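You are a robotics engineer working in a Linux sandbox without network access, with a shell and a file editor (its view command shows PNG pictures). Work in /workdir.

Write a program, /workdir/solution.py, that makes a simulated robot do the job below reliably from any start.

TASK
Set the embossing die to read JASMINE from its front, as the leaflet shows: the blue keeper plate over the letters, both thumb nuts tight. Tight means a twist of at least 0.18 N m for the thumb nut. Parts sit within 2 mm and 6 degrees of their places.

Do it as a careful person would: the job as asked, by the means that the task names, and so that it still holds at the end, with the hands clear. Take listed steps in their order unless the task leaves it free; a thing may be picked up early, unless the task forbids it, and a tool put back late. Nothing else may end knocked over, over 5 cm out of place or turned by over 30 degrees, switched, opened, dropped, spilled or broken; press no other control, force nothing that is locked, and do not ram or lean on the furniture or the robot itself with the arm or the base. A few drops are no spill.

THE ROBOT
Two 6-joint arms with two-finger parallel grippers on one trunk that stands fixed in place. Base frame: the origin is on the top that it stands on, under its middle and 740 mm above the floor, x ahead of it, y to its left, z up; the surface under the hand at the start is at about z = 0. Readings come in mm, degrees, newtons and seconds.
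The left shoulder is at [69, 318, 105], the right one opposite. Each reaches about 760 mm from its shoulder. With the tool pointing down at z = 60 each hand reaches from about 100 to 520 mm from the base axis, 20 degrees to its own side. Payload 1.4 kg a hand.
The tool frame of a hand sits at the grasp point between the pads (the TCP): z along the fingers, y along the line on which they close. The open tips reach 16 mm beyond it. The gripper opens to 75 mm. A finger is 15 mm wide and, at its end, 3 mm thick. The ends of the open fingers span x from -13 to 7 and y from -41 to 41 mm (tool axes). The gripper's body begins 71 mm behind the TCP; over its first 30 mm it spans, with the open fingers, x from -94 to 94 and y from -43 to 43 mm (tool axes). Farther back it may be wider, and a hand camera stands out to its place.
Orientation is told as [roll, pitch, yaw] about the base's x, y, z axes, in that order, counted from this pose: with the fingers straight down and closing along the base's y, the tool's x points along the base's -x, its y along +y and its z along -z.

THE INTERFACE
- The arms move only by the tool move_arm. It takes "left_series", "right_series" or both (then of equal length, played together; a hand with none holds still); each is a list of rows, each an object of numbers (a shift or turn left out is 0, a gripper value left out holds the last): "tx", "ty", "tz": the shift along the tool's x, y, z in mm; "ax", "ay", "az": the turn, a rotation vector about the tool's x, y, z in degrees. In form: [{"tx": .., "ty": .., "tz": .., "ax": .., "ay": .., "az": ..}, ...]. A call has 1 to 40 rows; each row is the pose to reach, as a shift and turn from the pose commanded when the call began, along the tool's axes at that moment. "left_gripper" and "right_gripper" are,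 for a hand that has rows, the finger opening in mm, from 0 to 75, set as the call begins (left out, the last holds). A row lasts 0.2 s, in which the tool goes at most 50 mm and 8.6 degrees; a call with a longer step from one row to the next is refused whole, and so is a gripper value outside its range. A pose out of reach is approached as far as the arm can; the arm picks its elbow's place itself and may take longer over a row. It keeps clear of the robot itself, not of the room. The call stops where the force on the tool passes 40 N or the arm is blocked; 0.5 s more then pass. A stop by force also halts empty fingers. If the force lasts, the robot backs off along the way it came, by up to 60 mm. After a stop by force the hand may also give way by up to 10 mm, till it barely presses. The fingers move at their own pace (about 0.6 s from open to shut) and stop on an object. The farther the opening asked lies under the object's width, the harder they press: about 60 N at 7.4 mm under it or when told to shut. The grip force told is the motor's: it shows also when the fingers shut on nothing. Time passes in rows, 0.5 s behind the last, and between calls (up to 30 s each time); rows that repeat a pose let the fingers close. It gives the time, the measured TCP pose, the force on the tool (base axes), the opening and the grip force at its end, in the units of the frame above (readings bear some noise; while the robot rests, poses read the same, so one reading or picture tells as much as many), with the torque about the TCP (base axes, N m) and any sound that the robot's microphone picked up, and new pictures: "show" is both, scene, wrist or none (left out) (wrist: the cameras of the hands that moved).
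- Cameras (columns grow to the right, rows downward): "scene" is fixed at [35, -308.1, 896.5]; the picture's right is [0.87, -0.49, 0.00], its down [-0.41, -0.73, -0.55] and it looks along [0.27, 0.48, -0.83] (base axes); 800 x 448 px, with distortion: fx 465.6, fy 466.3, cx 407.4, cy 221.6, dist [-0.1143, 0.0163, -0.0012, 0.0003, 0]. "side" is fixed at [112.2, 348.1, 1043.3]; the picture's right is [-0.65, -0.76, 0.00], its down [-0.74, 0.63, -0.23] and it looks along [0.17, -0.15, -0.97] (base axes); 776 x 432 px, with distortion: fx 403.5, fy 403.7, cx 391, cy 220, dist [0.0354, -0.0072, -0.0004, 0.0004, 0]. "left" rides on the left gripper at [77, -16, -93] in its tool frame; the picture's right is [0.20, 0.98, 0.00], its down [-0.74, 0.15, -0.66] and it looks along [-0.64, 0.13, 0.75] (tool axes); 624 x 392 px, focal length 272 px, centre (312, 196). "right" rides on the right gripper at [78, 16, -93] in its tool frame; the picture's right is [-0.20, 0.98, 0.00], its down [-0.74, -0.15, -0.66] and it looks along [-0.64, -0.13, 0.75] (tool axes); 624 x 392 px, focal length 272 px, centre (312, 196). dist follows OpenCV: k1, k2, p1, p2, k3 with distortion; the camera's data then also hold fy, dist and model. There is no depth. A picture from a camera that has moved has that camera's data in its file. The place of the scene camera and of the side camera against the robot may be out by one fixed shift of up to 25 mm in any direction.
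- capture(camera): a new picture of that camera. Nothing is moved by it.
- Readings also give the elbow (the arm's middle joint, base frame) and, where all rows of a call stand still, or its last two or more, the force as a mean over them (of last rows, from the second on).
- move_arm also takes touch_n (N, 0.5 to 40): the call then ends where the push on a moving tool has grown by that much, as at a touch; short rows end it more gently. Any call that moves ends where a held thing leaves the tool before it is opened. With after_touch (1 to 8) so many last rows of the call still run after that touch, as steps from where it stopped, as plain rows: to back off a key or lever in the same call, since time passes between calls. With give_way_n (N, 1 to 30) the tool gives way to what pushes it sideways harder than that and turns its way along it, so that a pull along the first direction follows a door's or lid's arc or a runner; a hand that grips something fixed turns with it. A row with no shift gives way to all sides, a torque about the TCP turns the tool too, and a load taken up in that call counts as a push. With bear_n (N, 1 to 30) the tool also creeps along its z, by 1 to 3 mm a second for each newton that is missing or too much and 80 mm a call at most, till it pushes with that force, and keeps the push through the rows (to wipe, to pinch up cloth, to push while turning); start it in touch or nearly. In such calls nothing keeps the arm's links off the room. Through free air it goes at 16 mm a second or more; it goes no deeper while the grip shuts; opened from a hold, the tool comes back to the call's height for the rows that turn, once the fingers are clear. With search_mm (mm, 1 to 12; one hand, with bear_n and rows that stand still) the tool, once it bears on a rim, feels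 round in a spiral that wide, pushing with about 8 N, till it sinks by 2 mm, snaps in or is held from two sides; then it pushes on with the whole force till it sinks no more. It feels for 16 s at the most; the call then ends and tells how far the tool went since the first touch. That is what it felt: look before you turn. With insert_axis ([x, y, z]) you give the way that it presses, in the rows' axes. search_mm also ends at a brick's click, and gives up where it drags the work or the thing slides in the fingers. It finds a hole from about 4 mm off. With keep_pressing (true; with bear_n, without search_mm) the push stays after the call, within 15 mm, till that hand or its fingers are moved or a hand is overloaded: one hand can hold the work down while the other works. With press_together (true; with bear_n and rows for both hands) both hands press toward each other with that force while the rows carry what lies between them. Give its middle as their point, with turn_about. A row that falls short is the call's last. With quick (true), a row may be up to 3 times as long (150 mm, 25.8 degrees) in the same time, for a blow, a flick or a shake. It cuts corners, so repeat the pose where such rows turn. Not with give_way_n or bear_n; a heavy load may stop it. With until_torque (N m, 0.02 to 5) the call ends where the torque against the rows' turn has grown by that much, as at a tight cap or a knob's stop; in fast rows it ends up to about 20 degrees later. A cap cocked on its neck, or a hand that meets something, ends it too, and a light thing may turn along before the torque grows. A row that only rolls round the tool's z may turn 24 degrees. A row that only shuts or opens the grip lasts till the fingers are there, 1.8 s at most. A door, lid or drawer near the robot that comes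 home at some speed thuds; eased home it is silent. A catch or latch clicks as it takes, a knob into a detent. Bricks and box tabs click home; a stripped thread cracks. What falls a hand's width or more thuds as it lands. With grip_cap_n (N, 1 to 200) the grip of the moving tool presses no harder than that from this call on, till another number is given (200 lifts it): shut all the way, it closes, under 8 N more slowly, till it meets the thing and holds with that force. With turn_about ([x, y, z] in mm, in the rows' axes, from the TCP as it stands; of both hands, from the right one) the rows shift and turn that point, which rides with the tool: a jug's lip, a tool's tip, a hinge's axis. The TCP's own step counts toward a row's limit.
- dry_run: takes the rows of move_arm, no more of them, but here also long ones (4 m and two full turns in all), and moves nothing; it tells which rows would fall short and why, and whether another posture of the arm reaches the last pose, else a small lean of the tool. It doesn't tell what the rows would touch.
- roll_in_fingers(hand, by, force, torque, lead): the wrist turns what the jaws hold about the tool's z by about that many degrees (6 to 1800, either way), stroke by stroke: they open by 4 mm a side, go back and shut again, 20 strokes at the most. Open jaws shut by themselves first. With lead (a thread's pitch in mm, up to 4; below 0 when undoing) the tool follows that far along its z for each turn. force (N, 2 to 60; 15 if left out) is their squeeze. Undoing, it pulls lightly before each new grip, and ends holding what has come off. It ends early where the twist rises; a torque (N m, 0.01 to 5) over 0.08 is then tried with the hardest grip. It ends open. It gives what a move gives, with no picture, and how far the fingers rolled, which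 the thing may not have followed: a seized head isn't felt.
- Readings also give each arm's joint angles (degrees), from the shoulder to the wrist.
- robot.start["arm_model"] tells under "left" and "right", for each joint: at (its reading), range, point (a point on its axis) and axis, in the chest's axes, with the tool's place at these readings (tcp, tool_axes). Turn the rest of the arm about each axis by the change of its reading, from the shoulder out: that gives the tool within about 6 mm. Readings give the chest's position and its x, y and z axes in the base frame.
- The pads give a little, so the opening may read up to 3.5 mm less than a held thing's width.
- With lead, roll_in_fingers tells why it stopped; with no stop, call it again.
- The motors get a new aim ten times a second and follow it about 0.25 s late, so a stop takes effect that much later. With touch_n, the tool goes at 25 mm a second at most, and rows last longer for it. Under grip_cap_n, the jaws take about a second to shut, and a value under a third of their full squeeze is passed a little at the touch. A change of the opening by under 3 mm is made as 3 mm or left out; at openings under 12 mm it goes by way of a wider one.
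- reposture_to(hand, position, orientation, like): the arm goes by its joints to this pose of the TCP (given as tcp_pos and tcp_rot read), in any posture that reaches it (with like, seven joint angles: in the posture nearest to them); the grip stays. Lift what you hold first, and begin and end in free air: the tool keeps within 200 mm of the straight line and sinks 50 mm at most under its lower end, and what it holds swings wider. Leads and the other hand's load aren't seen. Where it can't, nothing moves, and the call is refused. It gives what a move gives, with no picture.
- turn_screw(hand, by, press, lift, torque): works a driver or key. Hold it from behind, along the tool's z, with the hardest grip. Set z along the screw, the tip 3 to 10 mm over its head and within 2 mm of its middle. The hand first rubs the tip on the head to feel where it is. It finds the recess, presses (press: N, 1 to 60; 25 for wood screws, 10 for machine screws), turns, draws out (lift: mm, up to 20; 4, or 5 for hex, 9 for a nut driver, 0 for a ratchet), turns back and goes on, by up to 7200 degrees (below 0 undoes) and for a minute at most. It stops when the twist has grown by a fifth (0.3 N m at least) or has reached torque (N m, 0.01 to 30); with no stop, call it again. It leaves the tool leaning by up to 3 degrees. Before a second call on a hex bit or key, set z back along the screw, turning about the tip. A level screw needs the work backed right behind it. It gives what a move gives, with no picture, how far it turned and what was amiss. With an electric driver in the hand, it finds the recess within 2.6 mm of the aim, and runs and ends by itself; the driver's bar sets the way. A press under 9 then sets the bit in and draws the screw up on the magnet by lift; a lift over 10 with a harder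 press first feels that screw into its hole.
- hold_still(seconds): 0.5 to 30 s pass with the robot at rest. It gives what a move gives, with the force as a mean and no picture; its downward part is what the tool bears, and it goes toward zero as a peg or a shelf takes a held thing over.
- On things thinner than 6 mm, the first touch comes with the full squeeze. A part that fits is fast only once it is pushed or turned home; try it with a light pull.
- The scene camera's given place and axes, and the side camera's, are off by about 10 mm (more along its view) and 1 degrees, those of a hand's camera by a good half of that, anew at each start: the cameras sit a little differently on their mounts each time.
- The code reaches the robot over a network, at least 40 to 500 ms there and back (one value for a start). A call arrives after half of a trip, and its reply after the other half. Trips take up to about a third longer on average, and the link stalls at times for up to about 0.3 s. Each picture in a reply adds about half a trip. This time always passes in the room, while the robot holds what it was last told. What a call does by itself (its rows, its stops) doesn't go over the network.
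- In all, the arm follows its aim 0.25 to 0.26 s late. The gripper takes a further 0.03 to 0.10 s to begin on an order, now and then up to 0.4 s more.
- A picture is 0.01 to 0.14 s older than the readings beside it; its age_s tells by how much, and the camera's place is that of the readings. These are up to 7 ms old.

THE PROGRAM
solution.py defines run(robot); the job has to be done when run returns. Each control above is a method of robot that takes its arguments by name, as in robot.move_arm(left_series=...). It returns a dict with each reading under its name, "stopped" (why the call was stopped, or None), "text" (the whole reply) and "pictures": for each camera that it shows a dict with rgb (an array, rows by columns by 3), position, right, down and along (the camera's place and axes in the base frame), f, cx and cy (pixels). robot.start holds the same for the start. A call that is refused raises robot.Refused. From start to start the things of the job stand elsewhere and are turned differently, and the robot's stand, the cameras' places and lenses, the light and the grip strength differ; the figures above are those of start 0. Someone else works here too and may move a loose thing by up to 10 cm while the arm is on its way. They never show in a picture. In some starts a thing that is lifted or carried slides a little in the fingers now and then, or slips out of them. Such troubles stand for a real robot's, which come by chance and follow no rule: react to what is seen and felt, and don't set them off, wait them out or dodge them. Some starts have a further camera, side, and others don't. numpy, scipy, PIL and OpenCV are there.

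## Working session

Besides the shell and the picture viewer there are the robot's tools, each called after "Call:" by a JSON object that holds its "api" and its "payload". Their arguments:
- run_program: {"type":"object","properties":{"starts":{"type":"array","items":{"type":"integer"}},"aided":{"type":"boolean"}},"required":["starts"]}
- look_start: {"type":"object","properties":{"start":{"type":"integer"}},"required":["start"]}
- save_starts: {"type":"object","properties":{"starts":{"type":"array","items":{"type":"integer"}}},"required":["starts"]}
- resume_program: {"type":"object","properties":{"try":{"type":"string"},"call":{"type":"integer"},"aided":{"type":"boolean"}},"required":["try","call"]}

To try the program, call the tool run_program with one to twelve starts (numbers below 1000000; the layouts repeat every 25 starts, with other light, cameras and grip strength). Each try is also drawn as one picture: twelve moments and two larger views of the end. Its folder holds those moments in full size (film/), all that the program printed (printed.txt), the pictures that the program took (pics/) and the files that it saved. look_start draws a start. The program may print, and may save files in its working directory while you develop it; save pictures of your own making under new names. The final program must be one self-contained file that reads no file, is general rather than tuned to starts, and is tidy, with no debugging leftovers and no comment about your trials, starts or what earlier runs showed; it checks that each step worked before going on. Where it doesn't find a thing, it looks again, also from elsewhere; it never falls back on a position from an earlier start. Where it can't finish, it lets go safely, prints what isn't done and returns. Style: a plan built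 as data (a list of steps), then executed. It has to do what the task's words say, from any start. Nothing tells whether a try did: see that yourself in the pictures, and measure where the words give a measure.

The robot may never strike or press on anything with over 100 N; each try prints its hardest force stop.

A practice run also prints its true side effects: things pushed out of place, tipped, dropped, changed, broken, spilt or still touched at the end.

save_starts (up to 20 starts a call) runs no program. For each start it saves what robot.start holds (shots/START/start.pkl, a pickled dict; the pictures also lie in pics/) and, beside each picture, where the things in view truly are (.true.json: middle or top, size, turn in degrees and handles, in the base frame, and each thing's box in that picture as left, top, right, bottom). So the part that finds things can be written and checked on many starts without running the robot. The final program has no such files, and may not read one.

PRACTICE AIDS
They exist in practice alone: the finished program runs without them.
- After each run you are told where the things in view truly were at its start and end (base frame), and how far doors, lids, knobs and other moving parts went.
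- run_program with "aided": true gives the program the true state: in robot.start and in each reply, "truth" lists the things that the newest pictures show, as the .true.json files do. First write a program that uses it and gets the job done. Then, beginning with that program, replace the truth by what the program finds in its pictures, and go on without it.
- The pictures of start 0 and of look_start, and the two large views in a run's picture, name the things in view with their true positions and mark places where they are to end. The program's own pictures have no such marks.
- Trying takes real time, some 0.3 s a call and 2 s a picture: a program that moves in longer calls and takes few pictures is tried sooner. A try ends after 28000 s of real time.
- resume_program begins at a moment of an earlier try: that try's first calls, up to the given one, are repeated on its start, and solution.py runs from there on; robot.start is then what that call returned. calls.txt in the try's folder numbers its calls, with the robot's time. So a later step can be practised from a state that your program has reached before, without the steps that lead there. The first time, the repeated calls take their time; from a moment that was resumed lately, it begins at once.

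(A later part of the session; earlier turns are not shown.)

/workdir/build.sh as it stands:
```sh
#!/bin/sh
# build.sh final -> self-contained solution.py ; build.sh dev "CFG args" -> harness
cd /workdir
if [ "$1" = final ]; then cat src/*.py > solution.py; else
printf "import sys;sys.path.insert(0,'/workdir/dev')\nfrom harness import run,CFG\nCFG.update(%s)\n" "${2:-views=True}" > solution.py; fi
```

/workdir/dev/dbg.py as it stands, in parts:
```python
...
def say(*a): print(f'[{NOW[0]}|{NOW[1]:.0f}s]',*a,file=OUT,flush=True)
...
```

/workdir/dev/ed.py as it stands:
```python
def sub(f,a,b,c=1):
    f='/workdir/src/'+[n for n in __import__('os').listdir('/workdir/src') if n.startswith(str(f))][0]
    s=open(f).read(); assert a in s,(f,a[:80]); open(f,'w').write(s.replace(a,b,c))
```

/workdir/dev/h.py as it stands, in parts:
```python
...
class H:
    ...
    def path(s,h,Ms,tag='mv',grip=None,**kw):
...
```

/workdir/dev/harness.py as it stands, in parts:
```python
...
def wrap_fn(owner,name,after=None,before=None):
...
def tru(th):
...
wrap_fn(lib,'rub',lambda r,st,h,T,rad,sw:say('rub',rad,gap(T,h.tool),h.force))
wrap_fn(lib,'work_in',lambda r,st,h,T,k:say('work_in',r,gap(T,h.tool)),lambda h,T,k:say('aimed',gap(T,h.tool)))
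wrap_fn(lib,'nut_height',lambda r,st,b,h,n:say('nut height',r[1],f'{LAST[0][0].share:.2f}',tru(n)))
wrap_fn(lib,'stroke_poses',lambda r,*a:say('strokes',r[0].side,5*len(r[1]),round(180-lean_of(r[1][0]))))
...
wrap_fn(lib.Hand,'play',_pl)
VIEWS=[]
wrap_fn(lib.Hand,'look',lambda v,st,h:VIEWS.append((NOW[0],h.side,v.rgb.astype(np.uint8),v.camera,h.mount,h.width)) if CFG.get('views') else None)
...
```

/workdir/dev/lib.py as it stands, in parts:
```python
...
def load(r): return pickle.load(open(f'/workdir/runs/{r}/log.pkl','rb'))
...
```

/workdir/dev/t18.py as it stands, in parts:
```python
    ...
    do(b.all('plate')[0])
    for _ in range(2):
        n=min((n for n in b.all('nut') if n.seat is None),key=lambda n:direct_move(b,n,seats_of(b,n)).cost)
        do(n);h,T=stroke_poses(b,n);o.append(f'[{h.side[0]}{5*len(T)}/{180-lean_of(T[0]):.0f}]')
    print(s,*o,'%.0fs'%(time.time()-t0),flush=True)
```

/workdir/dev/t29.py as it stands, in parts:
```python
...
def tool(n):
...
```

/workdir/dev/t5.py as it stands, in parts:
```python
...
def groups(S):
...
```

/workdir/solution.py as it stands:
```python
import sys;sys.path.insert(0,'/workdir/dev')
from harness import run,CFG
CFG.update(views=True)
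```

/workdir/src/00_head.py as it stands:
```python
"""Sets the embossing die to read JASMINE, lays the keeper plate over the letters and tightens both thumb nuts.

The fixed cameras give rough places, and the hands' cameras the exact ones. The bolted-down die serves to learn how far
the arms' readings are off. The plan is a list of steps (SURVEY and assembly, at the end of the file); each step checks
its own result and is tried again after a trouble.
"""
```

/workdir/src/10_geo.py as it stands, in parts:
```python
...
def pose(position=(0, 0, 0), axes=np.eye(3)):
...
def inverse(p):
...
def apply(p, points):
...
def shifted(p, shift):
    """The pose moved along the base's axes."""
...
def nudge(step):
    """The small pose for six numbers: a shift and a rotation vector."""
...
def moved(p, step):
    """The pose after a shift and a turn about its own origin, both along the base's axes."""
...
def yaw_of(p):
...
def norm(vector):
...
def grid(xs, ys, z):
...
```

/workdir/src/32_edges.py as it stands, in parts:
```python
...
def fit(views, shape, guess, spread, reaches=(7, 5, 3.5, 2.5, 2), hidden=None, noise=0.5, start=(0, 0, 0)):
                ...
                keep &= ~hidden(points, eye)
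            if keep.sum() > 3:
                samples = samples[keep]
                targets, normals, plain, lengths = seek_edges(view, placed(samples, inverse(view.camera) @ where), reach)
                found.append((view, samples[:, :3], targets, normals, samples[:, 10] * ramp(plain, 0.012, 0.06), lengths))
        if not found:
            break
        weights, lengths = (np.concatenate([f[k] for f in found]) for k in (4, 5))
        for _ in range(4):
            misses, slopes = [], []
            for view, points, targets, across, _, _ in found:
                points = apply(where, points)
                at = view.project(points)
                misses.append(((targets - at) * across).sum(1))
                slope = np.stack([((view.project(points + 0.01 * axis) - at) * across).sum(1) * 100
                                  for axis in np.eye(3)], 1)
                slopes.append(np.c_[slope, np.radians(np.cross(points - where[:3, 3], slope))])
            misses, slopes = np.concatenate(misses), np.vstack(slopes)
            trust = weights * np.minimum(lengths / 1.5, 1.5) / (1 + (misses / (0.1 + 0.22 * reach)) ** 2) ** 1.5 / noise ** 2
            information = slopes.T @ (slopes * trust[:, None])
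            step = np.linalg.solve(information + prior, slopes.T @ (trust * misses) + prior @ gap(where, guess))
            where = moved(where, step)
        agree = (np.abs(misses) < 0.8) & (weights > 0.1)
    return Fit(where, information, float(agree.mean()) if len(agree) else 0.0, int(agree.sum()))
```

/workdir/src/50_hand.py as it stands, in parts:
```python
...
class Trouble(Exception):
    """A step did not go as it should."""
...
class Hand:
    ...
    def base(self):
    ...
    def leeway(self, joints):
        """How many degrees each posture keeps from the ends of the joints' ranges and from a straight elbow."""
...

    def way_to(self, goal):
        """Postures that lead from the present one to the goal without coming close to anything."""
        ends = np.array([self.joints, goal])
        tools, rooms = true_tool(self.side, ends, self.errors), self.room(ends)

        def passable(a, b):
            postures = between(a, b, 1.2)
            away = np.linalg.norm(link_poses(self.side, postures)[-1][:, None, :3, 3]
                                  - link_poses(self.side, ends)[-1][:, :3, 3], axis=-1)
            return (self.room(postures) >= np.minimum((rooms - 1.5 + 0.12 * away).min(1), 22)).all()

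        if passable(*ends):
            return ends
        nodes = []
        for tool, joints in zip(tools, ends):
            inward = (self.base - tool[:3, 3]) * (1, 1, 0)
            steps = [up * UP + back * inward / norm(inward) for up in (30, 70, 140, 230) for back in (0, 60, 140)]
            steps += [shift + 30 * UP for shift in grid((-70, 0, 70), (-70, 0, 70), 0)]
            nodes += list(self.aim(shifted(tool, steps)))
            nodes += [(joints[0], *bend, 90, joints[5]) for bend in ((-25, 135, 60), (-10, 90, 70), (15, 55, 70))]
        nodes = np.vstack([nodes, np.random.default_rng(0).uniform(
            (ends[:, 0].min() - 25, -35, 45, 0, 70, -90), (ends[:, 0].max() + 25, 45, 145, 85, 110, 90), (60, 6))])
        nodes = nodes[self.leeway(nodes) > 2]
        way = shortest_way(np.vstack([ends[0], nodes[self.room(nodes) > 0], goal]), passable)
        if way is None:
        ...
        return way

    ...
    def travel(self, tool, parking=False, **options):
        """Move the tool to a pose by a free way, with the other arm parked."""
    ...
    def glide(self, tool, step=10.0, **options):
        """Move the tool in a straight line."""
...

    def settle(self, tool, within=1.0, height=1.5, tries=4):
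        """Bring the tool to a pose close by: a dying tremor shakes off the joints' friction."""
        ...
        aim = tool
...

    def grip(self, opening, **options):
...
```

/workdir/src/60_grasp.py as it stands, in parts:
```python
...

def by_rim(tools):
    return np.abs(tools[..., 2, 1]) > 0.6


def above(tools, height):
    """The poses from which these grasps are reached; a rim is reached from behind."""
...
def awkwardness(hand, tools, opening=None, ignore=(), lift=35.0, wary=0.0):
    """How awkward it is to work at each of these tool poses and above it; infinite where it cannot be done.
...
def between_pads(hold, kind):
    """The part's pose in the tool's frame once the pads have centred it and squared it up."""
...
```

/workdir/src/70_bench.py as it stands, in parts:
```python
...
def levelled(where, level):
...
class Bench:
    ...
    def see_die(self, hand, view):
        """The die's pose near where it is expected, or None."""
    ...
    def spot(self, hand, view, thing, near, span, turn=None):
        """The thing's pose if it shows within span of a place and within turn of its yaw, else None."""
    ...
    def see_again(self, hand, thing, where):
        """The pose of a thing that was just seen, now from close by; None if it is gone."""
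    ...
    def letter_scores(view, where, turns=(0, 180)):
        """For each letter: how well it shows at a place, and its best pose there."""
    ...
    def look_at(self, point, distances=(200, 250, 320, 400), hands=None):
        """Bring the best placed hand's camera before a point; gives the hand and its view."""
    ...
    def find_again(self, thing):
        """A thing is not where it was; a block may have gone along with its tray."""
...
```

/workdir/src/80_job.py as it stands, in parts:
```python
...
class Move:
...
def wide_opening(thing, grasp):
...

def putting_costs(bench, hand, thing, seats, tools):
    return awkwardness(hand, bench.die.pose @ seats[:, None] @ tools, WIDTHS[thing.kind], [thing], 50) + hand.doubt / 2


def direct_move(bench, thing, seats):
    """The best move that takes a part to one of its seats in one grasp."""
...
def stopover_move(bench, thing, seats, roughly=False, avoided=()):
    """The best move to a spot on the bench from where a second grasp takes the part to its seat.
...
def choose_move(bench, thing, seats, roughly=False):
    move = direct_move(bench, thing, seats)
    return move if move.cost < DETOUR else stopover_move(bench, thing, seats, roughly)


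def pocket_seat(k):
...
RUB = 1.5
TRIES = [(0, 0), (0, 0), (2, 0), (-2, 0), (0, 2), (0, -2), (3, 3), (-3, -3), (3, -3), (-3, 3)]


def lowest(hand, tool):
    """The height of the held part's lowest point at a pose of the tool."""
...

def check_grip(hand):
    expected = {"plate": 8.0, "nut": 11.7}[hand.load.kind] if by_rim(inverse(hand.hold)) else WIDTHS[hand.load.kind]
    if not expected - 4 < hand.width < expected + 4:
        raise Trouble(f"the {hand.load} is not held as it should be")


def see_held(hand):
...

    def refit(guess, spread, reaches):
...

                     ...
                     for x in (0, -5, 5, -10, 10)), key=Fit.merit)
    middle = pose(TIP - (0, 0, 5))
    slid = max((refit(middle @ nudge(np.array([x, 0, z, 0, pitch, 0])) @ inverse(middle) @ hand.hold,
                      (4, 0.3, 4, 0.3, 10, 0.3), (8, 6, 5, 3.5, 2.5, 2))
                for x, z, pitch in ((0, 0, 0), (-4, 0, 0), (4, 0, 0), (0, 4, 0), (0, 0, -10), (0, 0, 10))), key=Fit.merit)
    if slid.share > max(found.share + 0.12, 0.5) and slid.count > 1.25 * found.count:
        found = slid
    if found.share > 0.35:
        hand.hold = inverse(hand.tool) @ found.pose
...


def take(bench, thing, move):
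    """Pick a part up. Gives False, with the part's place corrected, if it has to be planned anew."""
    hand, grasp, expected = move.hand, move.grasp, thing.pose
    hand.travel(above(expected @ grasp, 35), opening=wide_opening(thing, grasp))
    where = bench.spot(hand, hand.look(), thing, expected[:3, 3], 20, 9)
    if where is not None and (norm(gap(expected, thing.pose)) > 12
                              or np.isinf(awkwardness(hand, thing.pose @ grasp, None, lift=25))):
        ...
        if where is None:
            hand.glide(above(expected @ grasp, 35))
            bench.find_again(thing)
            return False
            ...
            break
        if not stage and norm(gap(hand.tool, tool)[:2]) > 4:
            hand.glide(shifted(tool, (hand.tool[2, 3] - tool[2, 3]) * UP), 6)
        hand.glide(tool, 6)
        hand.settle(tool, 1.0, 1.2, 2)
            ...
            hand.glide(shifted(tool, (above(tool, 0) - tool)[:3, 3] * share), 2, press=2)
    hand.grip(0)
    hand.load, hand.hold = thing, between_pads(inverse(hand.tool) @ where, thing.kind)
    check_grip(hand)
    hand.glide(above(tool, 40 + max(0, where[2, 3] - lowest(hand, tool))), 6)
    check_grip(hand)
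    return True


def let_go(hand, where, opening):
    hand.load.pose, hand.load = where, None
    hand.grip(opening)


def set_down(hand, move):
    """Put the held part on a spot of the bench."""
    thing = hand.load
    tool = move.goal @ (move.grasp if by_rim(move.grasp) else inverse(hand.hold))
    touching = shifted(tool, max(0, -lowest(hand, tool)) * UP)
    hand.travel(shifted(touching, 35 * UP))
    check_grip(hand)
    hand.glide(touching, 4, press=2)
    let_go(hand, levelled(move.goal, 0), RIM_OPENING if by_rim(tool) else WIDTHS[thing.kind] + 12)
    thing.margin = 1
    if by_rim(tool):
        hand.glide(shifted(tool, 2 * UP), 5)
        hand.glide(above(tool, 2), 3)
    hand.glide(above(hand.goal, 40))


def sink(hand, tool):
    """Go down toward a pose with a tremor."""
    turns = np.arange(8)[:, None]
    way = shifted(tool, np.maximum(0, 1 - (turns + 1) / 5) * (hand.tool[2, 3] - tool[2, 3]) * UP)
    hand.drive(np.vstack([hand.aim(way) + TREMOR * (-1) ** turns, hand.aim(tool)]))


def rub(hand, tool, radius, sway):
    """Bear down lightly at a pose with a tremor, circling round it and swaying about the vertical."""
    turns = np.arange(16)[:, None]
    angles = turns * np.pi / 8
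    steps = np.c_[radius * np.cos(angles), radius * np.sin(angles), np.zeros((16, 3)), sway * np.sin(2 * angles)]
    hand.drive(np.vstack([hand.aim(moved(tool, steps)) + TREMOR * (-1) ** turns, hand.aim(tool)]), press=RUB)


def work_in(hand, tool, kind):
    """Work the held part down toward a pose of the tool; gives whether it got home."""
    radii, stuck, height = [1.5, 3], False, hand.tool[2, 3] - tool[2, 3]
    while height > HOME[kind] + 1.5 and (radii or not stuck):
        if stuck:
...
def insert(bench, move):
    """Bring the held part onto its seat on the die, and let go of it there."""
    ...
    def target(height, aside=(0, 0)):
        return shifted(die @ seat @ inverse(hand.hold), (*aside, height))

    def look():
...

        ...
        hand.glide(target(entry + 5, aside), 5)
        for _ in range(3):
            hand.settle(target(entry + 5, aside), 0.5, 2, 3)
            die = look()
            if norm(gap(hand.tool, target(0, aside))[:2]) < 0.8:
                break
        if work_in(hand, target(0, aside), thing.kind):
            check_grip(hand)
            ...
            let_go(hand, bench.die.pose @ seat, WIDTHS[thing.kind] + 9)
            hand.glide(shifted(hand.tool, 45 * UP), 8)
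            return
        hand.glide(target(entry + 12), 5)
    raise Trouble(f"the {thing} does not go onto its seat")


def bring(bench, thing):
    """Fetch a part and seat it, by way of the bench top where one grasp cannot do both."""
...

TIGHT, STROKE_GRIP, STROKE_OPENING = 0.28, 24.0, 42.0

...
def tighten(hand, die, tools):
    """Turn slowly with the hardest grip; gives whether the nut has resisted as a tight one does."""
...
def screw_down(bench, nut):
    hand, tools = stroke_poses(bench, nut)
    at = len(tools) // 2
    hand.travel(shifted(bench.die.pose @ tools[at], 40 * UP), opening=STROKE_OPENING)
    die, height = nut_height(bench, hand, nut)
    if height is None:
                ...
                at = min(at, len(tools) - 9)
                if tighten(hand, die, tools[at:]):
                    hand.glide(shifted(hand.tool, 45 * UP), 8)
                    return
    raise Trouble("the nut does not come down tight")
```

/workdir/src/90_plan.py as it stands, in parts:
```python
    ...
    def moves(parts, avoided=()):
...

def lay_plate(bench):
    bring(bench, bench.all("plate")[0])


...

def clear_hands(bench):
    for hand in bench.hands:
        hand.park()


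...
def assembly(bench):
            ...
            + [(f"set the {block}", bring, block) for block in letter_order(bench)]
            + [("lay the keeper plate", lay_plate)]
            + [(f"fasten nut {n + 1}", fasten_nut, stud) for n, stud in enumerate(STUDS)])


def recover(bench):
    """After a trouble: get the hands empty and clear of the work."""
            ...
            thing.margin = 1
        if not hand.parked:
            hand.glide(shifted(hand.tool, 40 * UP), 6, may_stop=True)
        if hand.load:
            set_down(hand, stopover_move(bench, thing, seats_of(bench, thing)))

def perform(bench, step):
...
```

```bash
cd /workdir
cat > /tmp/e2.py <<'EOF'
import sys;sys.path.insert(0,'/workdir/dev')
from ed import sub
# A: easing and rising
sub(50,'''    def way_to(self, goal):''','''    def eased(self, tool, slack=0.0):
        """The pose or, to bring it within reach, one that leans a little or lies up to slack mm nearer."""
        outward = rot((0, 0, np.degrees(np.arctan2(*(tool[:2, 3] - self.base[:2])[::-1]))))[:, 0]
        back, lean, _ = grid(np.linspace(0, slack, 7), (0, 3, -3, 6, -6, 10, -10), 0).T
        tools = moved(tool, np.c_[np.outer(-back, outward), np.outer(lean, np.cross(outward, UP))])
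        return tools[np.argmin(back / 5 + np.abs(lean) + 20 * np.maximum(2 - self.leeway(self.aim(tools)), 0))]

    def way_to(self, goal):''')
sub(50,'''    def settle(self, tool,''','''    def rise(self, height, step=8.0, **options):
        self.glide(self.eased(shifted(self.tool, height * UP)), step, **options)

    def settle(self, tool,''')
# B: look from higher up
sub(80,'''    hand.travel(above(expected @ grasp, 35), opening=wide_opening(thing, grasp))
    where = bench.spot(hand, hand.look(), thing, expected[:3, 3], 20, 9)
    if where is not None and (''','''    height = 35 + 2.5 * max(0, tilt_of(grasp) - 28) * (not by_rim(grasp))
    for lookout in above(expected @ grasp, height), above(expected @ grasp, height + 25):
        hand.travel(hand.eased(lookout, 60), opening=wide_opening(thing, grasp))
        where = bench.spot(hand, hand.look(), thing, expected[:3, 3], 20, 9)
        if where is not None:
            break
    if where is not None and (''')
sub(80,'''            hand.glide(above(expected @ grasp, 35))
            bench.find_again(thing)''','''            hand.glide(above(expected @ grasp, 35)) if stage else None
            bench.find_again(thing)''')
sub(80,'''        if not stage and norm(gap(hand.tool, tool)[:2]) > 4:
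            hand.glide(shifted(tool, (hand.tool[2, 3] - tool[2, 3]) * UP), 6)
''','''        if not stage and norm(gap(hand.tool, tool)[:2]) > 4:
            hand.glide(hand.eased(shifted(tool, 33 * UP)), 6)
''')
sub(80,'''    hand.grip(0)
    hand.load, hand.hold = thing, between_pads(inverse(hand.tool) @ where, thing.kind)
    check_grip(hand)
    hand.glide(above(tool, 40 + max(0, where[2, 3] - lowest(hand, tool))), 6)
    check_grip(hand)
    return True
''','''    hand.grip(0)
    hand.load, hand.hold = thing, between_pads(inverse(hand.tool) @ where, thing.kind)
    if not well_held(hand):
        let_go(hand, thing.pose, wide_opening(thing, grasp))
        hand.glide(hand.eased(above(tool, 35)), 6)
        thing.margin = 1
        return False
    hand.glide(hand.eased(above(tool, 40 + max(0, where[2, 3] - lowest(hand, tool)))), 6)
    check_grip(hand)
    return True
''')
sub(80,'''def check_grip(hand):
    expected = {"plate": 8.0, "nut": 11.7}[hand.load.kind] if by_rim(inverse(hand.hold)) else WIDTHS[hand.load.kind]
    if not expected - 4 < hand.width < expected + 4:
''','''def well_held(hand):
    kind, hold = hand.load.kind, inverse(hand.hold)
    across = 16.0 if kind == "block" and abs(hold[0, 1]) > 0.7 else WIDTHS[kind]
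    return abs(hand.width - ({"plate": 8.0, "nut": 11.7}[kind] if by_rim(hold) else across) + 0.5) < 3


def check_grip(hand):
    if not well_held(hand):
''')
sub(60,'''def by_rim(tools):''','''def tilt_of(tools):
    return np.degrees(np.arccos(np.clip(-tools[..., 2, 2], -1, 1)))


def by_rim(tools):''')
# C: steep tilts spoil the view of the seat
sub(80,'''def putting_costs(bench, hand, thing, seats, tools):
    return awkwardness(hand, bench.die.pose @ seats[:, None] @ tools, WIDTHS[thing.kind], [thing], 50) + hand.doubt / 2
''','''def putting_costs(bench, hand, thing, seats, tools):
    """A hand that tilts much has its camera low, where it judges distance badly."""
    return (awkwardness(hand, bench.die.pose @ seats[:, None] @ tools, WIDTHS[thing.kind], [thing], 50)
            + hand.doubt / 2 + np.minimum(np.maximum(tilt_of(tools) - 26, 0) / 7, 2.5) ** 2 * (thing.kind != "nut"))
''')
sub(80,'''    move = direct_move(bench, thing, seats)
    return move if move.cost < DETOUR else stopover_move(bench, thing, seats, roughly)
''','''    moves = [direct_move(bench, thing, seats)]
    if moves[0].cost > DETOUR:
        with contextlib.suppress(*[Trouble] * bool(np.isfinite(moves[0].cost))):
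            moves.append(stopover_move(bench, thing, seats, roughly))
    return min(moves, key=lambda move: move.cost)
''')
# D: tries along the line of sight
sub(80,'''TRIES = [(0, 0), (0, 0), (2, 0), (-2, 0), (0, 2), (0, -2), (3, 3), (-3, -3), (3, -3), (-3, 3)]
''','''# Where to try, along and across the camera's line of sight.
TRIES = [(0, 0), (1.5, 0), (-1.5, 0), (0, 1.2), (0, -1.2), (3, 0), (-3, 0), (1.5, 1.2), (-1.5, -1.2), (1.5, -1.2),
         (-1.5, 1.2), (4.5, 0), (-4.5, 0)]
''')
sub(80,'''        return shifted(die @ seat @ inverse(hand.hold), (*aside, height))
''','''        tool = die @ seat @ inverse(hand.hold)
        return shifted(tool, rot(yaw_of(tool) * UP) @ (*aside, height))
''')
sub(80,'''        for _ in range(3):
            hand.settle(target(entry + 5, aside), 0.5, 2, 3)
            die = look()
            if norm(gap(hand.tool, target(0, aside))[:2]) < 0.8:
                break
''','''        for _ in range(2):
            hand.settle(target(entry + 5, aside), 0.7, 2, 2)
            die = look()
            if norm(gap(hand.tool, target(0, aside))[:2]) < 1.2:
                break
''')
sub(80,'''            hand.glide(shifted(hand.tool, 45 * UP), 8)
            return
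        hand.glide(target(entry + 12), 5)''','''            return hand.rise(45)
        hand.glide(target(entry + 12), 5)''')
sub(80,'''    middle = pose(TIP - (0, 0, 5))
    slid = max((refit(middle @ nudge(np.array([x, 0, z, 0, pitch, 0])) @ inverse(middle) @ hand.hold,
                      (4, 0.3, 4, 0.3, 10, 0.3), (8, 6, 5, 3.5, 2.5, 2))
                for x, z, pitch in ((0, 0, 0), (-4, 0, 0), (4, 0, 0), (0, 4, 0), (0, 0, -10), (0, 0, 10))), key=Fit.merit)
    if slid.share > max(found.share + 0.12, 0.5) and slid.count > 1.25 * found.count:
        found = slid
''','''    middle = pose(TIP - (0, 0, 5))
    slid = max((refit(middle @ nudge(np.array([x, 0, z, 0, pitch, 0])) @ inverse(middle) @ hand.hold,
                      (2, 0.3, 2, 0.3, 6, 0.3), (8, 6, 5, 3.5, 2.5, 2))
                for x, z, pitch in ((0, 0, 0), (-4, 0, 0), (4, 0, 0), (0, 4, 0), (0, 0, -10), (0, 0, 10))), key=Fit.merit)
    if slid.share > max(found.share + 0.2, 0.5) and slid.count > 1.5 * found.count:
        found = slid
''')
sub(80,'''    hand.glide(above(hand.goal, 40))
''','''    hand.glide(hand.eased(above(hand.goal, 40)))
''')
sub(80,'''    hand.travel(shifted(touching, 35 * UP))''','''    hand.travel(hand.eased(shifted(touching, 35 * UP)))''')
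# screwing
sub(80,'''    at = len(tools) // 2
    hand.travel(shifted(bench.die.pose @ tools[at], 40 * UP), opening=STROKE_OPENING)
''','''    at = len(tools) // 2
    hand.travel(hand.eased(shifted(bench.die.pose @ tools[at], 30 * UP)), opening=STROKE_OPENING)
''')
sub(80,'''                if tighten(hand, die, tools[at:]):
                    hand.glide(shifted(hand.tool, 45 * UP), 8)
                    return
''','''                if tighten(hand, die, tools[at:]) and tighten(hand, die, tools[at:]):
                    return hand.rise(40)
''')
sub(80,'TIGHT, STROKE_GRIP, STROKE_OPENING = 0.28,','TIGHT, STROKE_GRIP, STROKE_OPENING = 0.3,')
# E: recovery
sub(90,'''        if not hand.parked:
            hand.glide(shifted(hand.tool, 40 * UP), 6, may_stop=True)
''','''        if hand.tool[2, 3] < 85:
            hand.rise(90 - hand.tool[2, 3], 6, may_stop=True)
''')
sub(90,'''    for _ in range(4):
        try:
            action(bench, *arguments)
            print(f"done: {name}")
            return True
        except (Trouble, bench.robot.Refused) as trouble:
            print(f"trouble with '{name}': {trouble}")
            recover(bench)
    return False
''','''    for attempt in range(6):
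        try:
            if attempt:
                recover(bench)
            action(bench, *arguments)
            print(f"done: {name}")
            return True
        except (Trouble, bench.robot.Refused) as trouble:
            print(f"trouble with '{name}': {trouble}")
    return False
''')
sub(90,'''    clear_hands(bench)
    if plan:''','''    perform(bench, ("clear the hands", clear_hands))
    if plan:''')
sub(90,'''def clear_hands(bench):
''','''def clear_hands(bench):
    recover(bench)
''')
EOF
python3 /tmp/e2.py && grep -n "play" runs/035_start4/out.txt | awk -F'[[|]' '($2>=588 && $2<=603)' | cut -c1-150
```

```text
378:[590|1649s] play 2 0 None w 28.1 57.0 [ 0.06 -0.51 -0.08] [-4.3  1.1  0.6] 
379:[591|1654s] play 19 None None w 28.1 56.6 [-0.22 -0.16  0.08] [ 2.3 -1.6  2.9] 
380:[594|1664s] play 2 24.0 None w 28.1 33.3 [-0.08  0.1  -0.04] [2.5 0.3 1. ] 
382:[595|1669s] play 34 None stopped in row 11 (left hand): the torque grew by the amount asked; the commanded pose is now the measured one w 27.8 31.
385:[600|1677s] play 2 0 None w 27.8 56.4 [ 0.18  0.45 -0.09] [ 3.5 -0.8  0.2] 
387:[601|1679s] play 16 None stopped in row 4 (left hand): the torque grew by the amount asked; the commanded pose is now the measured one w 27.8 57.0
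```

```bash
cd /workdir && cat > /tmp/e3.py <<'EOF'
import re
f='/workdir/src/80_job.py';s=open(f).read()
a=s.index('def take(bench');b=s.index('def sink(hand')
s=s[:a]+'''def let_go(hand, where, opening):
    hand.load.pose, hand.load = where, None
    hand.grip(opening)


def withdraw(hand, tool):
    """Take the open fingers away from a part that stands on its own."""
    if by_rim(tool):
        hand.glide(shifted(tool, 2 * UP), 5)
        hand.glide(above(tool, 2), 3)
    hand.glide(hand.eased(above(tool, 40)), 8)


def sight(bench, thing, move):
    """Bring the open hand above a part; gives the part's pose as seen from there, or None."""
    hand, tool = move.hand, thing.pose @ move.grasp
    height = 35 + 2.5 * max(0, tilt_of(tool) - 28) * (not by_rim(tool))
    for more in (0, 25):
        hand.travel(hand.eased(above(tool, height + more), 60), opening=wide_opening(thing, move.grasp))
        where = bench.spot(hand, hand.look(), thing, thing.pose[:3, 3], 20, 9)
        if where is not None:
            return where
    return None


def close_in(bench, thing, move, where):
    """Bring the open fingers down beside a part, or before its rim; gives its pose as seen from there, or None."""
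    hand = move.hand
    for stage in range(2):
        tool = above(where @ move.grasp, 1.5) if by_rim(move.grasp) else where @ move.grasp
        if stage and norm(gap(hand.tool, tool)[:3]) < 2:
            break
        if not stage and norm(gap(hand.tool, tool)[:2]) > 4:
            hand.glide(hand.eased(shifted(tool, 33 * UP)), 6)
        hand.glide(tool, 6)
        hand.settle(tool, 1.0, 1.2, 2)
        where = bench.see_again(hand, thing, where) if hand.tool[2, 3] < tool[2, 3] + 8 else None
        if where is None:
            hand.rise(35)
            break
    return where


def take(bench, thing, move):
    """Pick a part up. Gives False, with the part's place corrected or put in doubt, if it has to be planned anew."""
    hand, grasp, expected = move.hand, move.grasp, thing.pose
    where = sight(bench, thing, move)
    if where is not None:
        if norm(gap(expected, thing.pose)) > 12 or np.isinf(awkwardness(hand, thing.pose @ grasp, None, lift=25)):
            return False
        where = close_in(bench, thing, move, where)
    if where is None:
        bench.find_again(thing)
        return False
    tool = where @ grasp
    for share in (0.4, -0.06) if by_rim(tool) else ():
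        hand.glide(shifted(tool, (above(tool, 0) - tool)[:3, 3] * share), 2, press=2)
    hand.grip(0)
    hand.load, hand.hold = thing, between_pads(inverse(hand.tool) @ where, thing.kind)
    if not well_held(hand):
        let_go(hand, thing.pose, wide_opening(thing, grasp))
        withdraw(hand, tool)
        thing.margin = 1
        return False
    hand.glide(hand.eased(above(tool, 40 + max(0, where[2, 3] - lowest(hand, tool)))), 6)
    check_grip(hand)
    return True


def set_down(hand, move):
    """Put the held part on a spot of the bench."""
    thing = hand.load
    tool = move.goal @ (move.grasp if by_rim(move.grasp) else inverse(hand.hold))
    touching = shifted(tool, max(0, -lowest(hand, tool)) * UP)
    hand.travel(hand.eased(shifted(touching, 35 * UP)))
    check_grip(hand)
    hand.glide(touching, 4, press=2)
    let_go(hand, levelled(move.goal, 0), RIM_OPENING if by_rim(tool) else WIDTHS[thing.kind] + 12)
    thing.margin = 1
    withdraw(hand, tool)


'''+s[b:]
open(f,'w').write(s)
h=open('/workdir/dev/harness.py').read()
h=h.replace("lambda h,T,k:say('aimed',gap(T,h.tool)))","lambda h,T,k:say('aimed',gap(T,h.tool),round(float(tilt_of(T))),round(yaw_of(T)),h.load,tru(h.load) or ''))")
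open('/workdir/dev/harness.py','w').write(h)
EOF
python3 /tmp/e3.py; grep -E "play 2 0 " runs/03[345]*/out.txt | sed -E 's/.* w ([0-9.]+) .*/\1/' | sort -n | uniq -c | tr '\n' ';'; cd dev; python3 t18.py 3 4 8 14 | cut -c1-300
```

```text
      3 0.0;      2 8.8;      1 9.0;      1 11.0;      2 11.2;      6 17.0;     12 17.2;     17 17.4;      1 27.7;      4 27.8;      1 27.9;      2 28.1;      4 28.2;      2 28.4;      1 47.1;      5 47.3;      1 47.4;3 nur66:7.1@480,-160> nul28:4.8@330,-10> plr66:7.9@570,-190> | Er35:4.5 Nr30:3.5 Ir30:2.9 Mr24:2.4 Sr24:2.5 Ar24:2.3 Jr24:2.4 plr24:2.9 nur10:2.2 [r225/10] nur45:3.4 [r80/45] 15s
4 | Jl8:1.8 Al16:2.1 Sl8:2.0 Ml35:4.6 Il16:2.2 Nl44:4.3@480,410> Nl8:1.9 El35:4.5 pll0:1.9 nul0:1.8 [l235/0] nul0:1.7 [l240/0] 7s
8 nur66:6.9@480,-160> nul66:7.5@510,80> plr66:9.3@570,-190> | Er35:4.9 Nr8:5.1@150,-70> Nr35:4.4 Ir30:2.9 Mr24:2.5 Sr24:2.4 Ar24:2.4 Jr16:2.3 plr24:3.0 nur10:2.3 [r225/10] nur45:3.5 [r75/45] 18s
14 | El8:3.1 Nl16:3.2@300,590> Nl8:1.9 Il8:2.2 Ml16:3.0 Sl8:2.0 Al8:1.8 Jl8:1.8 pll24:2.7 nul0:1.7 [l240/0] nul0:1.9 [l235/0] 8s
```

```bash
cd /workdir && cat > /tmp/e4.py <<'EOF'
import sys;sys.path.insert(0,'/workdir/dev')
from ed import sub
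sub(90,'''def lay_plate(bench):''','''def read_word(bench):
    """For each pocket: how well the right letter shows in it the right way up, and how well anything else."""
    right, other = np.zeros(len(WORD)), np.zeros(len(WORD))
    for x in (0, -45, 45):
        hand, view = bench.look_at(apply(bench.die.pose, (x, 0, 20)), (150, 190, 240))
        if hand is None:
            continue
        die = bench.see_die(hand, view)
        for k, letter in enumerate(WORD):
            seat = (bench.die.pose if die is None else die) @ pocket_seat(k)
            scores = {(name, turn * (name not in SYMMETRIC)): score for turn in (0, 180)
                      for name, (score, _) in bench.letter_scores(view, seat, (turn,)).items()}
            score = scores.pop((letter, 0))
            if score > right[k]:
                right[k], other[k] = score, max(scores.values())
        if (right > np.maximum(other, 0.25)).all():
            break
    return right, other


def check_word(bench):
    for letter, right, other in zip(WORD, *read_word(bench)):
        block = bench.block(letter)
        if max(right, other) < 0.12:
            block.seat, block.margin = None, 1
            bring(bench, block)
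        elif other > right + 0.2:
            raise Trouble(f"the die does not read {WORD} at the {letter}")


def lay_plate(bench):''')
sub(90,'''[("lay the keeper plate", lay_plate)]''','''[("check the word", check_word), ("lay the keeper plate", lay_plate)]''')
h=open('/workdir/dev/harness.py').read()
h=h.replace("VIEWS=[]","wrap_fn(lib,'read_word',lambda r,st,b:say('word',*r))\nVIEWS=[]")
open('/workdir/dev/harness.py','w').write(h)
EOF
python3 /tmp/e4.py; cat > dev/sumry.py <<'EOF'
# one-screen summary of runs: python3 dev/sumry.py 036
import sys,glob,re
for d in sorted(glob.glob(f'/workdir/runs/{sys.argv[1]}*')):
    o=[];t=0
    for l in open(d+'/out.txt'):
        m=re.match(r'\[(\d+)\|(\d+)s\] (.*)',l)
        if not m:continue
        n,t,x=m.groups()
        if x.startswith('====='):o.append(f"\n  {n}|{t} {x.split()[1][:5]} {x.split()[-1]}:" if len(sys.argv)>2 else f" |{n} {x.split()[-1]}")
        elif x.startswith('move'):w=x.split();k=w.index('tilt');o.append(' '+w[k-3][0]+w[k+1]+('' if 'final' in x else '>'))
        elif x.startswith('work_in'):o.append('+' if 'True' in x else '-')
        elif x.startswith('rub'):o.append('~')
        elif x.startswith('spot') and 'NONE' in x:o.append('?')
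        elif x.startswith('again NONE'):o.append('a?')
        elif x.startswith('die') and 'NONE' in x:o.append('d?')
        elif x.startswith('strokes'):o.append(' ['+x[8:]+']')
        elif x.startswith('nut height'):o.append(' h'+(x.split()[2][:4]))
        elif x.startswith('STOPPED'):o.append('T' if 'torque grew' in x else f' !!{n}{x[16:110]}')
        elif x.startswith('trouble'):o.append(f' !!{n}'+x.split("':")[1])
        elif x.startswith(('NOT','Trace')):o.append(' '+x[:40])
    print(d.split('/')[-1],t+'s',''.join(o))
EOF
python3 dev/sumry.py 035; python3 -c "
import sys;sys.path.insert(0,'dev');import lib"
```

```text
035_start3 885s  |0 front |43 nuts?? |63 parts r66>? r66> l34> r66> |121 E r35+ |145 N r30+ |164 I r30~+ |192 M r24+ |210 S r24+ |235 A r16+ |260 J? r16+ |291 plate r24~+ |322 1 r0~~+ [right 235 0] !!346 the right arm cannot reach that far [right 235 0] !!347 the right arm cannot reach that far Traceback (most recent call last):
035_start4 2005s  |0 front |44 nuts |57 parts |57 J l8+ |71 A l16~+ |89 S l8+ |106 M l35~~-~~-~~+ |149 I l16+ |168 N l44? l42? l42? l42? l42? l42? l42? !!231 the letter N cannot be picked up l42? l42? l42? l44? l44? l42? l42~~-~~-~~-~~-~~-~~-~~-~~-~~-~~- !!420 the letter N does not go onto its seat l8+ |451 E l35~~+ |479 plate l0~+ |513 1 l0+ [left 235 0] h5.78 h3.98 h2.08 h-0.8T h-1.0T |604 2 l0~+ [left 240 0] h8.56 h4.57 h1.09 h-0.7T h-0.4T
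```

Call:
{"api": "run_program", "payload": {"starts": [26,33,41,39,47,35], "aided": true}}

```text
start 26: the program ran to its end; ended at 0 s after 0 calls; force stops 0; side effects: none; picture: runs/036_start26/film.png
truly, at the start (base frame, mm): letter j block middle [282.0, 100.0, 19.0], turned 0.0 degrees; letter a block middle [234.0, 100.0, 19.0], turned 0.0 degrees; letter s block middle [281.0, 156.0, 19.0], turned 0.0 degrees; letter m block middle [137.0, 155.0, 19.0], turned 0.0 degrees; letter i block middle [233.0, 156.0, 19.0], turned 0.0 degrees; letter n block middle [90.0, 99.0, 19.0], turned 0.0 degrees; letter e block middle [138.0, 99.0, 19.0], turned 0.0 degrees; keeper plate middle [712.0, 175.0, 18.0], turned -7.0 degrees; thumb nut middle [643.0, 58.0, 9.0], turned 109.0 degrees; thumb nut middle [765.0, -102.0, 9.0], turned 8.0 degrees; leaflet middle [470.0, 371.0, 133.0], turned 2.0 degrees; letter l block middle [185.0, 155.0, 19.0], turned 0.0 degrees; letter tray middle [186.0, 127.0, 7.0], turned 0.0 degrees; letter o block middle [186.0, 99.0, 19.0], turned 0.0 degrees; letter t block middle [89.0, 155.0, 19.0], turned 0.0 degrees; plate rest middle [712.0, 175.0, 7.0], turned -7.0 degrees
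truly, at the end (base frame, mm): letter j block middle [282.0, 100.0, 19.0], turned 0.0 degrees; letter a block middle [234.0, 100.0, 19.0], turned 0.0 degrees; letter s block middle [281.0, 156.0, 19.0], turned 0.0 degrees; letter m block middle [137.0, 155.0, 19.0], turned 0.0 degrees; letter i block middle [233.0, 156.0, 19.0], turned 0.0 degrees; letter n block middle [90.0, 99.0, 19.0], turned 0.0 degrees; letter e block middle [138.0, 99.0, 19.0], turned 0.0 degrees; keeper plate middle [712.0, 175.0, 18.0], turned -7.0 degrees; thumb nut middle [643.0, 58.0, 9.0], turned 109.0 degrees; thumb nut middle [765.0, -102.0, 9.0], turned 8.0 degrees; leaflet middle [470.0, 371.0, 133.0], turned 2.0 degrees; letter l block middle [185.0, 155.0, 19.0], turned 0.0 degrees; letter tray middle [186.0, 127.0, 7.0], turned 0.0 degrees; letter o block middle [186.0, 99.0, 19.0], turned 0.0 degrees; letter t block middle [89.0, 155.0, 19.0], turned 0.0 degrees; plate rest middle [712.0, 175.0, 7.0], turned -7.0 degrees
trouble with 'find the die and its front': the left arm finds no free way
trouble with 'find the die and its front': the left arm finds no free way
trouble with 'find the die and its front': the left arm finds no free way
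trouble with 'find the die and its front': the left arm finds no free way
trouble with 'find the die and its front': the left arm finds no free way
trouble with 'find the die and its front': the left arm finds no free way
trouble with 'clear the hands': the left arm finds no free way
trouble with 'clear the hands': the left arm finds no free way
trouble with 'clear the hands': the left arm finds no free way
trouble with 'clear the hands': the left arm finds no free way
trouble with 'clear the hands': the left arm finds no free way
trouble with 'clear the hands': the left arm finds no free way
NOT DONE: find the die and its front; find the letters, the plate and the nuts

start 33: the program ran to its end; ended at 1607 s after 604 calls; force stops 0; side effects: none; picture: runs/036_start33/film.png
truly, at the start (base frame, mm): letter j block middle [334.0, 61.0, 19.0], turned 14.0 degrees; letter a block middle [288.0, 50.0, 19.0], turned 14.0 degrees; letter s block middle [321.0, 116.0, 19.0], turned 14.0 degrees; letter m block middle [181.0, 81.0, 19.0], turned 14.0 degrees; letter i block middle [274.0, 104.0, 19.0], turned 14.0 degrees; letter n block middle [148.0, 15.0, 19.0], turned 14.0 degrees; letter e block middle [194.0, 27.0, 19.0], turned 14.0 degrees; keeper plate middle [752.0, 102.0, 18.0], turned -25.0 degrees; thumb nut middle [768.0, -14.0, 9.0], turned -86.0 degrees; thumb nut middle [732.0, -84.0, 9.0], turned -15.0 degrees; leaflet middle [552.0, 311.0, 133.0], turned -5.0 degrees; letter l block middle [227.0, 93.0, 19.0], turned 14.0 degrees; letter tray middle [234.0, 65.0, 7.0], turned 14.0 degrees; letter o block middle [241.0, 38.0, 19.0], turned 14.0 degrees; letter t block middle [134.0, 70.0, 19.0], turned 14.0 degrees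; plate rest middle [752.0, 102.0, 7.0], turned -25.0 degrees
truly, at the end (base frame, mm): letter j block middle [460.0, -40.0, 29.0], turned 1.0 degrees; letter a block middle [480.0, -40.0, 29.0], turned 1.0 degrees; letter s block middle [500.0, -40.0, 29.0], turned 1.0 degrees; letter m block middle [520.0, -40.0, 29.0], turned 1.0 degrees; letter i block middle [540.0, -40.0, 29.0], turned 0.0 degrees; letter n block middle [560.0, -40.0, 29.0], turned 1.0 degrees; letter e block middle [580.0, -40.0, 29.0], turned 1.0 degrees; keeper plate middle [521.0, -39.0, 28.0], turned 0.0 degrees; thumb nut middle [414.0, -40.0, 41.0], turned 160.0 degrees; thumb nut middle [626.0, -40.0, 41.0], turned -22.0 degrees; leaflet middle [552.0, 311.0, 133.0], turned -5.0 degrees; letter l block middle [227.0, 93.0, 19.0], turned 14.0 degrees
trouble with 'set the letter N': the right arm cannot reach that far

start 41: the program ran to its end; ended at 267 s after 102 calls; force stops 0; side effects: none; picture: runs/036_start41/film.png
truly, at the start (base frame, mm): letter j block middle [361.0, 297.0, 19.0], turned -145.0 degrees; letter a block middle [401.0, 324.0, 19.0], turned -145.0 degrees; letter s block middle [393.0, 251.0, 19.0], turned -145.0 degrees; letter m block middle [512.0, 332.0, 19.0], turned -145.0 degrees; letter i block middle [433.0, 278.0, 19.0], turned -145.0 degrees; letter n block middle [520.0, 406.0, 19.0], turned -145.0 degrees; letter e block middle [480.0, 378.0, 19.0], turned -145.0 degrees; keeper plate middle [16.0, -133.0, 18.0], turned -137.0 degrees; thumb nut middle [41.0, 153.0, 9.0], turned -92.0 degrees; thumb nut middle [-135.0, 9.0, 9.0], turned -51.0 degrees; letter o block middle [441.0, 351.0, 19.0], turned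 -145.0 degrees; letter l block middle [472.0, 305.0, 19.0], turned -145.0 degrees; letter tray middle [456.0, 328.0, 7.0], turned -145.0 degrees; letter t block middle [551.0, 360.0, 19.0], turned -145.0 degrees; leaflet middle [444.0, 7.0, 133.0], turned -137.0 degrees; plate rest middle [16.0, -133.0, 7.0], turned -137.0 degrees
truly, at the end (base frame, mm): letter j block middle [361.0, 297.0, 19.0], turned -145.0 degrees; letter a block middle [401.0, 324.0, 19.0], turned -145.0 degrees; letter s block middle [393.0, 251.0, 19.0], turned -145.0 degrees; letter m block middle [512.0, 332.0, 19.0], turned -145.0 degrees; letter i block middle [433.0, 278.0, 19.0], turned -145.0 degrees; letter n block middle [520.0, 406.0, 19.0], turned -145.0 degrees; letter e block middle [480.0, 378.0, 19.0], turned -145.0 degrees; keeper plate middle [16.0, -133.0, 18.0], turned -137.0 degrees; thumb nut middle [41.0, 153.0, 9.0], turned -92.0 degrees; thumb nut middle [-135.0, 9.0, 9.0], turned -51.0 degrees; letter o block middle [441.0, 351.0, 19.0], turned -145.0 degrees; letter tray middle [456.0, 328.0, 7.0], turned -145.0 degrees; letter l block middle [472.0, 305.0, 19.0], turned -145.0 degrees; letter t block middle [551.0, 360.0, 19.0], turned -145.0 degrees; plate rest middle [16.0, -133.0, 7.0], turned -137.0 degrees
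trouble with 'find the letters, the plate and the nuts': the right arm finds no free way
trouble with 'find the letters, the plate and the nuts': the right arm finds no free way
trouble with 'find the letters, the plate and the nuts': the right arm finds no free way
trouble with 'find the letters, the plate and the nuts': the right arm finds no free way
trouble with 'find the letters, the plate and the nuts': the right arm finds no free way
trouble with 'find the letters, the plate and the nuts': the right arm finds no free way
NOT DONE: find the letters, the plate and the nuts

start 39: the program ran to its end; ended at 1070 s after 404 calls; force stops 0; side effects: none; picture: runs/036_start39/film.png
truly, at the start (base frame, mm): letter j block middle [410.0, 460.0, 19.0], turned -85.0 degrees; letter a block middle [406.0, 508.0, 19.0], turned -85.0 degrees; letter s block middle [466.0, 465.0, 19.0], turned -85.0 degrees; letter m block middle [453.0, 608.0, 19.0], turned -85.0 degrees; letter i block middle [461.0, 513.0, 19.0], turned -85.0 degrees; letter n block middle [393.0, 651.0, 19.0], turned -85.0 degrees; letter e block middle [397.0, 604.0, 19.0], turned -85.0 degrees; keeper plate middle [451.0, -24.0, 18.0], turned -78.0 degrees; thumb nut middle [184.0, 47.0, 9.0], turned -89.0 degrees; thumb nut middle [351.0, -45.0, 9.0], turned -101.0 degrees; letter o block middle [401.0, 556.0, 19.0], turned -85.0 degrees; letter tray middle [429.0, 558.0, 7.0], turned -85.0 degrees; letter t block middle [449.0, 656.0, 19.0], turned -85.0 degrees; letter l block middle [457.0, 561.0, 19.0], turned -85.0 degrees; plate rest middle [451.0, -24.0, 7.0], turned -78.0 degrees
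truly, at the end (base frame, mm): letter j block middle [310.0, 290.0, 29.0], turned -90.0 degrees; letter a block middle [310.0, 270.0, 29.0], turned -91.0 degrees; letter s block middle [310.0, 250.0, 29.0], turned -90.0 degrees; letter m block middle [310.0, 230.0, 29.0], turned -91.0 degrees; letter i block middle [310.0, 210.0, 29.0], turned -90.0 degrees; letter n block middle [310.0, 190.0, 29.0], turned -90.0 degrees; letter e block middle [310.0, 170.0, 29.0], turned -90.0 degrees; keeper plate middle [310.0, 230.0, 28.0], turned -90.0 degrees; thumb nut middle [310.0, 336.0, 41.0], turned -19.0 degrees; thumb nut middle [310.0, 124.0, 41.0], turned -98.0 degrees; letter o block middle [401.0, 556.0, 19.0], turned -85.0 degrees; letter tray middle [429.0, 558.0, 7.0], turned -85.0 degrees; letter l block middle [457.0, 561.0, 19.0], turned -85.0 degrees; letter t block middle [449.0, 656.0, 19.0], turned -85.0 degrees; inner lid middle [270.0, -800.0, 8.0], turned -90.0 degrees; inner lid middle [260.0, -890.0, 8.0], turned -90.0 degrees

start 47: the program ran to its end; ended at 1030 s after 392 calls; force stops 0; side effects: none; picture: runs/036_start47/film.png
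truly, at the start (base frame, mm): letter j block middle [456.0, 338.0, 19.0], turned -149.0 degrees; letter a block middle [496.0, 363.0, 19.0], turned -149.0 degrees; letter s block middle [485.0, 290.0, 19.0], turned -149.0 degrees; letter m block middle [608.0, 365.0, 19.0], turned -149.0 degrees; letter i block middle [526.0, 315.0, 19.0], turned -149.0 degrees; letter n block middle [619.0, 438.0, 19.0], turned -149.0 degrees; letter e block middle [578.0, 413.0, 19.0], turned -149.0 degrees; keeper plate middle [261.0, -42.0, 18.0], turned -139.0 degrees; thumb nut middle [181.0, 151.0, 9.0], turned -24.0 degrees; thumb nut middle [99.0, -83.0, 9.0], turned -120.0 degrees; leaflet middle [508.0, -89.0, 133.0], turned -135.0 degrees; plate rest middle [261.0, -42.0, 7.0], turned -139.0 degrees; letter o block middle [537.0, 388.0, 19.0], turned -149.0 degrees; letter tray middle [552.0, 364.0, 7.0], turned -149.0 degrees
truly, at the end (base frame, mm): letter j block middle [456.0, 338.0, 19.0], turned -149.0 degrees; letter a block middle [496.0, 363.0, 19.0], turned -149.0 degrees; letter s block middle [485.0, 290.0, 19.0], turned -149.0 degrees; letter m block middle [608.0, 365.0, 19.0], turned -149.0 degrees; letter i block middle [526.0, 315.0, 19.0], turned -149.0 degrees; letter n block middle [619.0, 438.0, 19.0], turned -149.0 degrees; letter e block middle [609.0, 265.0, 11.0], turned -151.0 degrees; keeper plate middle [261.0, -42.0, 18.0], turned -139.0 degrees; thumb nut middle [181.0, 151.0, 9.0], turned -24.0 degrees; thumb nut middle [99.0, -83.0, 9.0], turned -120.0 degrees; letter o block middle [537.0, 388.0, 19.0], turned -149.0 degrees; letter tray middle [552.0, 364.0, 7.0], turned -149.0 degrees; letter l block middle [567.0, 340.0,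 19.0], turned -149.0 degrees
trouble with 'set the letter E': the left arm was stopped: stopped in row 7 (left hand): the held thing left the tool; the commanded pose is now the measured one
trouble with 'set the letter E': the left arm finds no free way
trouble with 'set the letter E': the left arm finds no free way
trouble with 'set the letter E': the left arm finds no free way
trouble with 'set the letter E': the left arm finds no free way
trouble with 'set the letter E': the left arm finds no free way
NOT DONE: set the letter E; set the letter N; set the letter I; set the letter M; set the letter S; set the letter A; set the letter J; check the word; lay the keeper plate; fasten nut 1; fasten nut 2

start 35: the program ran to its end; ended at 898 s after 371 calls; force stops 0; side effects: none; picture: runs/036_start35/film.png
truly, at the start (base frame, mm): letter j block middle [334.0, 122.0, 19.0], turned 22.0 degrees; letter a block middle [289.0, 104.0, 19.0], turned 22.0 degrees; letter s block middle [313.0, 174.0, 19.0], turned 22.0 degrees; letter m block middle [179.0, 120.0, 19.0], turned 22.0 degrees; letter i block middle [268.0, 156.0, 19.0], turned 22.0 degrees; letter n block middle [155.0, 50.0, 19.0], turned 22.0 degrees; letter e block middle [200.0, 68.0, 19.0], turned 22.0 degrees; keeper plate middle [666.0, 140.0, 18.0], turned 19.0 degrees; thumb nut middle [536.0, -69.0, 9.0], turned -127.0 degrees; thumb nut middle [695.0, -84.0, 9.0], turned 143.0 degrees; leaflet middle [489.0, 360.0, 133.0], turned -6.0 degrees; letter l block middle [224.0, 138.0, 19.0], turned 22.0 degrees; letter tray middle [234.0, 112.0, 7.0], turned 22.0 degrees; letter o block middle [245.0, 86.0, 19.0], turned 22.0 degrees; letter t block middle [135.0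, 102.0, 19.0], turned 22.0 degrees; plate rest middle [666.0, 140.0, 7.0], turned 19.0 degrees
truly, at the end (base frame, mm): letter j block middle [410.0, 10.0, 29.0], turned 0.0 degrees; letter a block middle [430.0, 10.0, 29.0], turned 0.0 degrees; letter s block middle [450.0, 10.0, 29.0], turned 0.0 degrees; letter m block middle [470.0, 10.0, 29.0], turned -1.0 degrees; letter i block middle [490.0, 10.0, 29.0], turned -1.0 degrees; letter n block middle [176.0, 52.0, 15.0], turned 19.0 degrees; letter e block middle [200.0, 68.0, 19.0], turned 22.0 degrees; keeper plate middle [386.0, -109.0, 4.0], turned -31.0 degrees; thumb nut middle [536.0, -69.0, 9.0], turned -127.0 degrees; thumb nut middle [495.0, -218.0, 9.0], turned 142.0 degrees; leaflet middle [489.0, 360.0, 133.0], turned -6.0 degrees; letter l block middle [224.0, 138.0, 19.0], turned 22.0 degrees; letter t block middle [135.0, 102.0, 19.0], turned 22.0 degrees; letter tray middle [234.0, 112.0, 7.0], turned 22.0 degrees
trouble with 'set the letter N': the left arm was stopped: stopped in row 5 (left hand): the held thing left the tool; the commanded pose is now the measured one
trouble with 'set the letter N': the right arm finds no free way
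trouble with 'set the letter N': the right arm finds no free way
trouble with 'set the letter N': the right arm finds no free way
trouble with 'set the letter N': the right arm finds no free way
trouble with 'set the letter N': the right arm finds no free way
NOT DONE: set the letter N; set the letter E; check the word; lay the keeper plate; fasten nut 1; fasten nut 2
```

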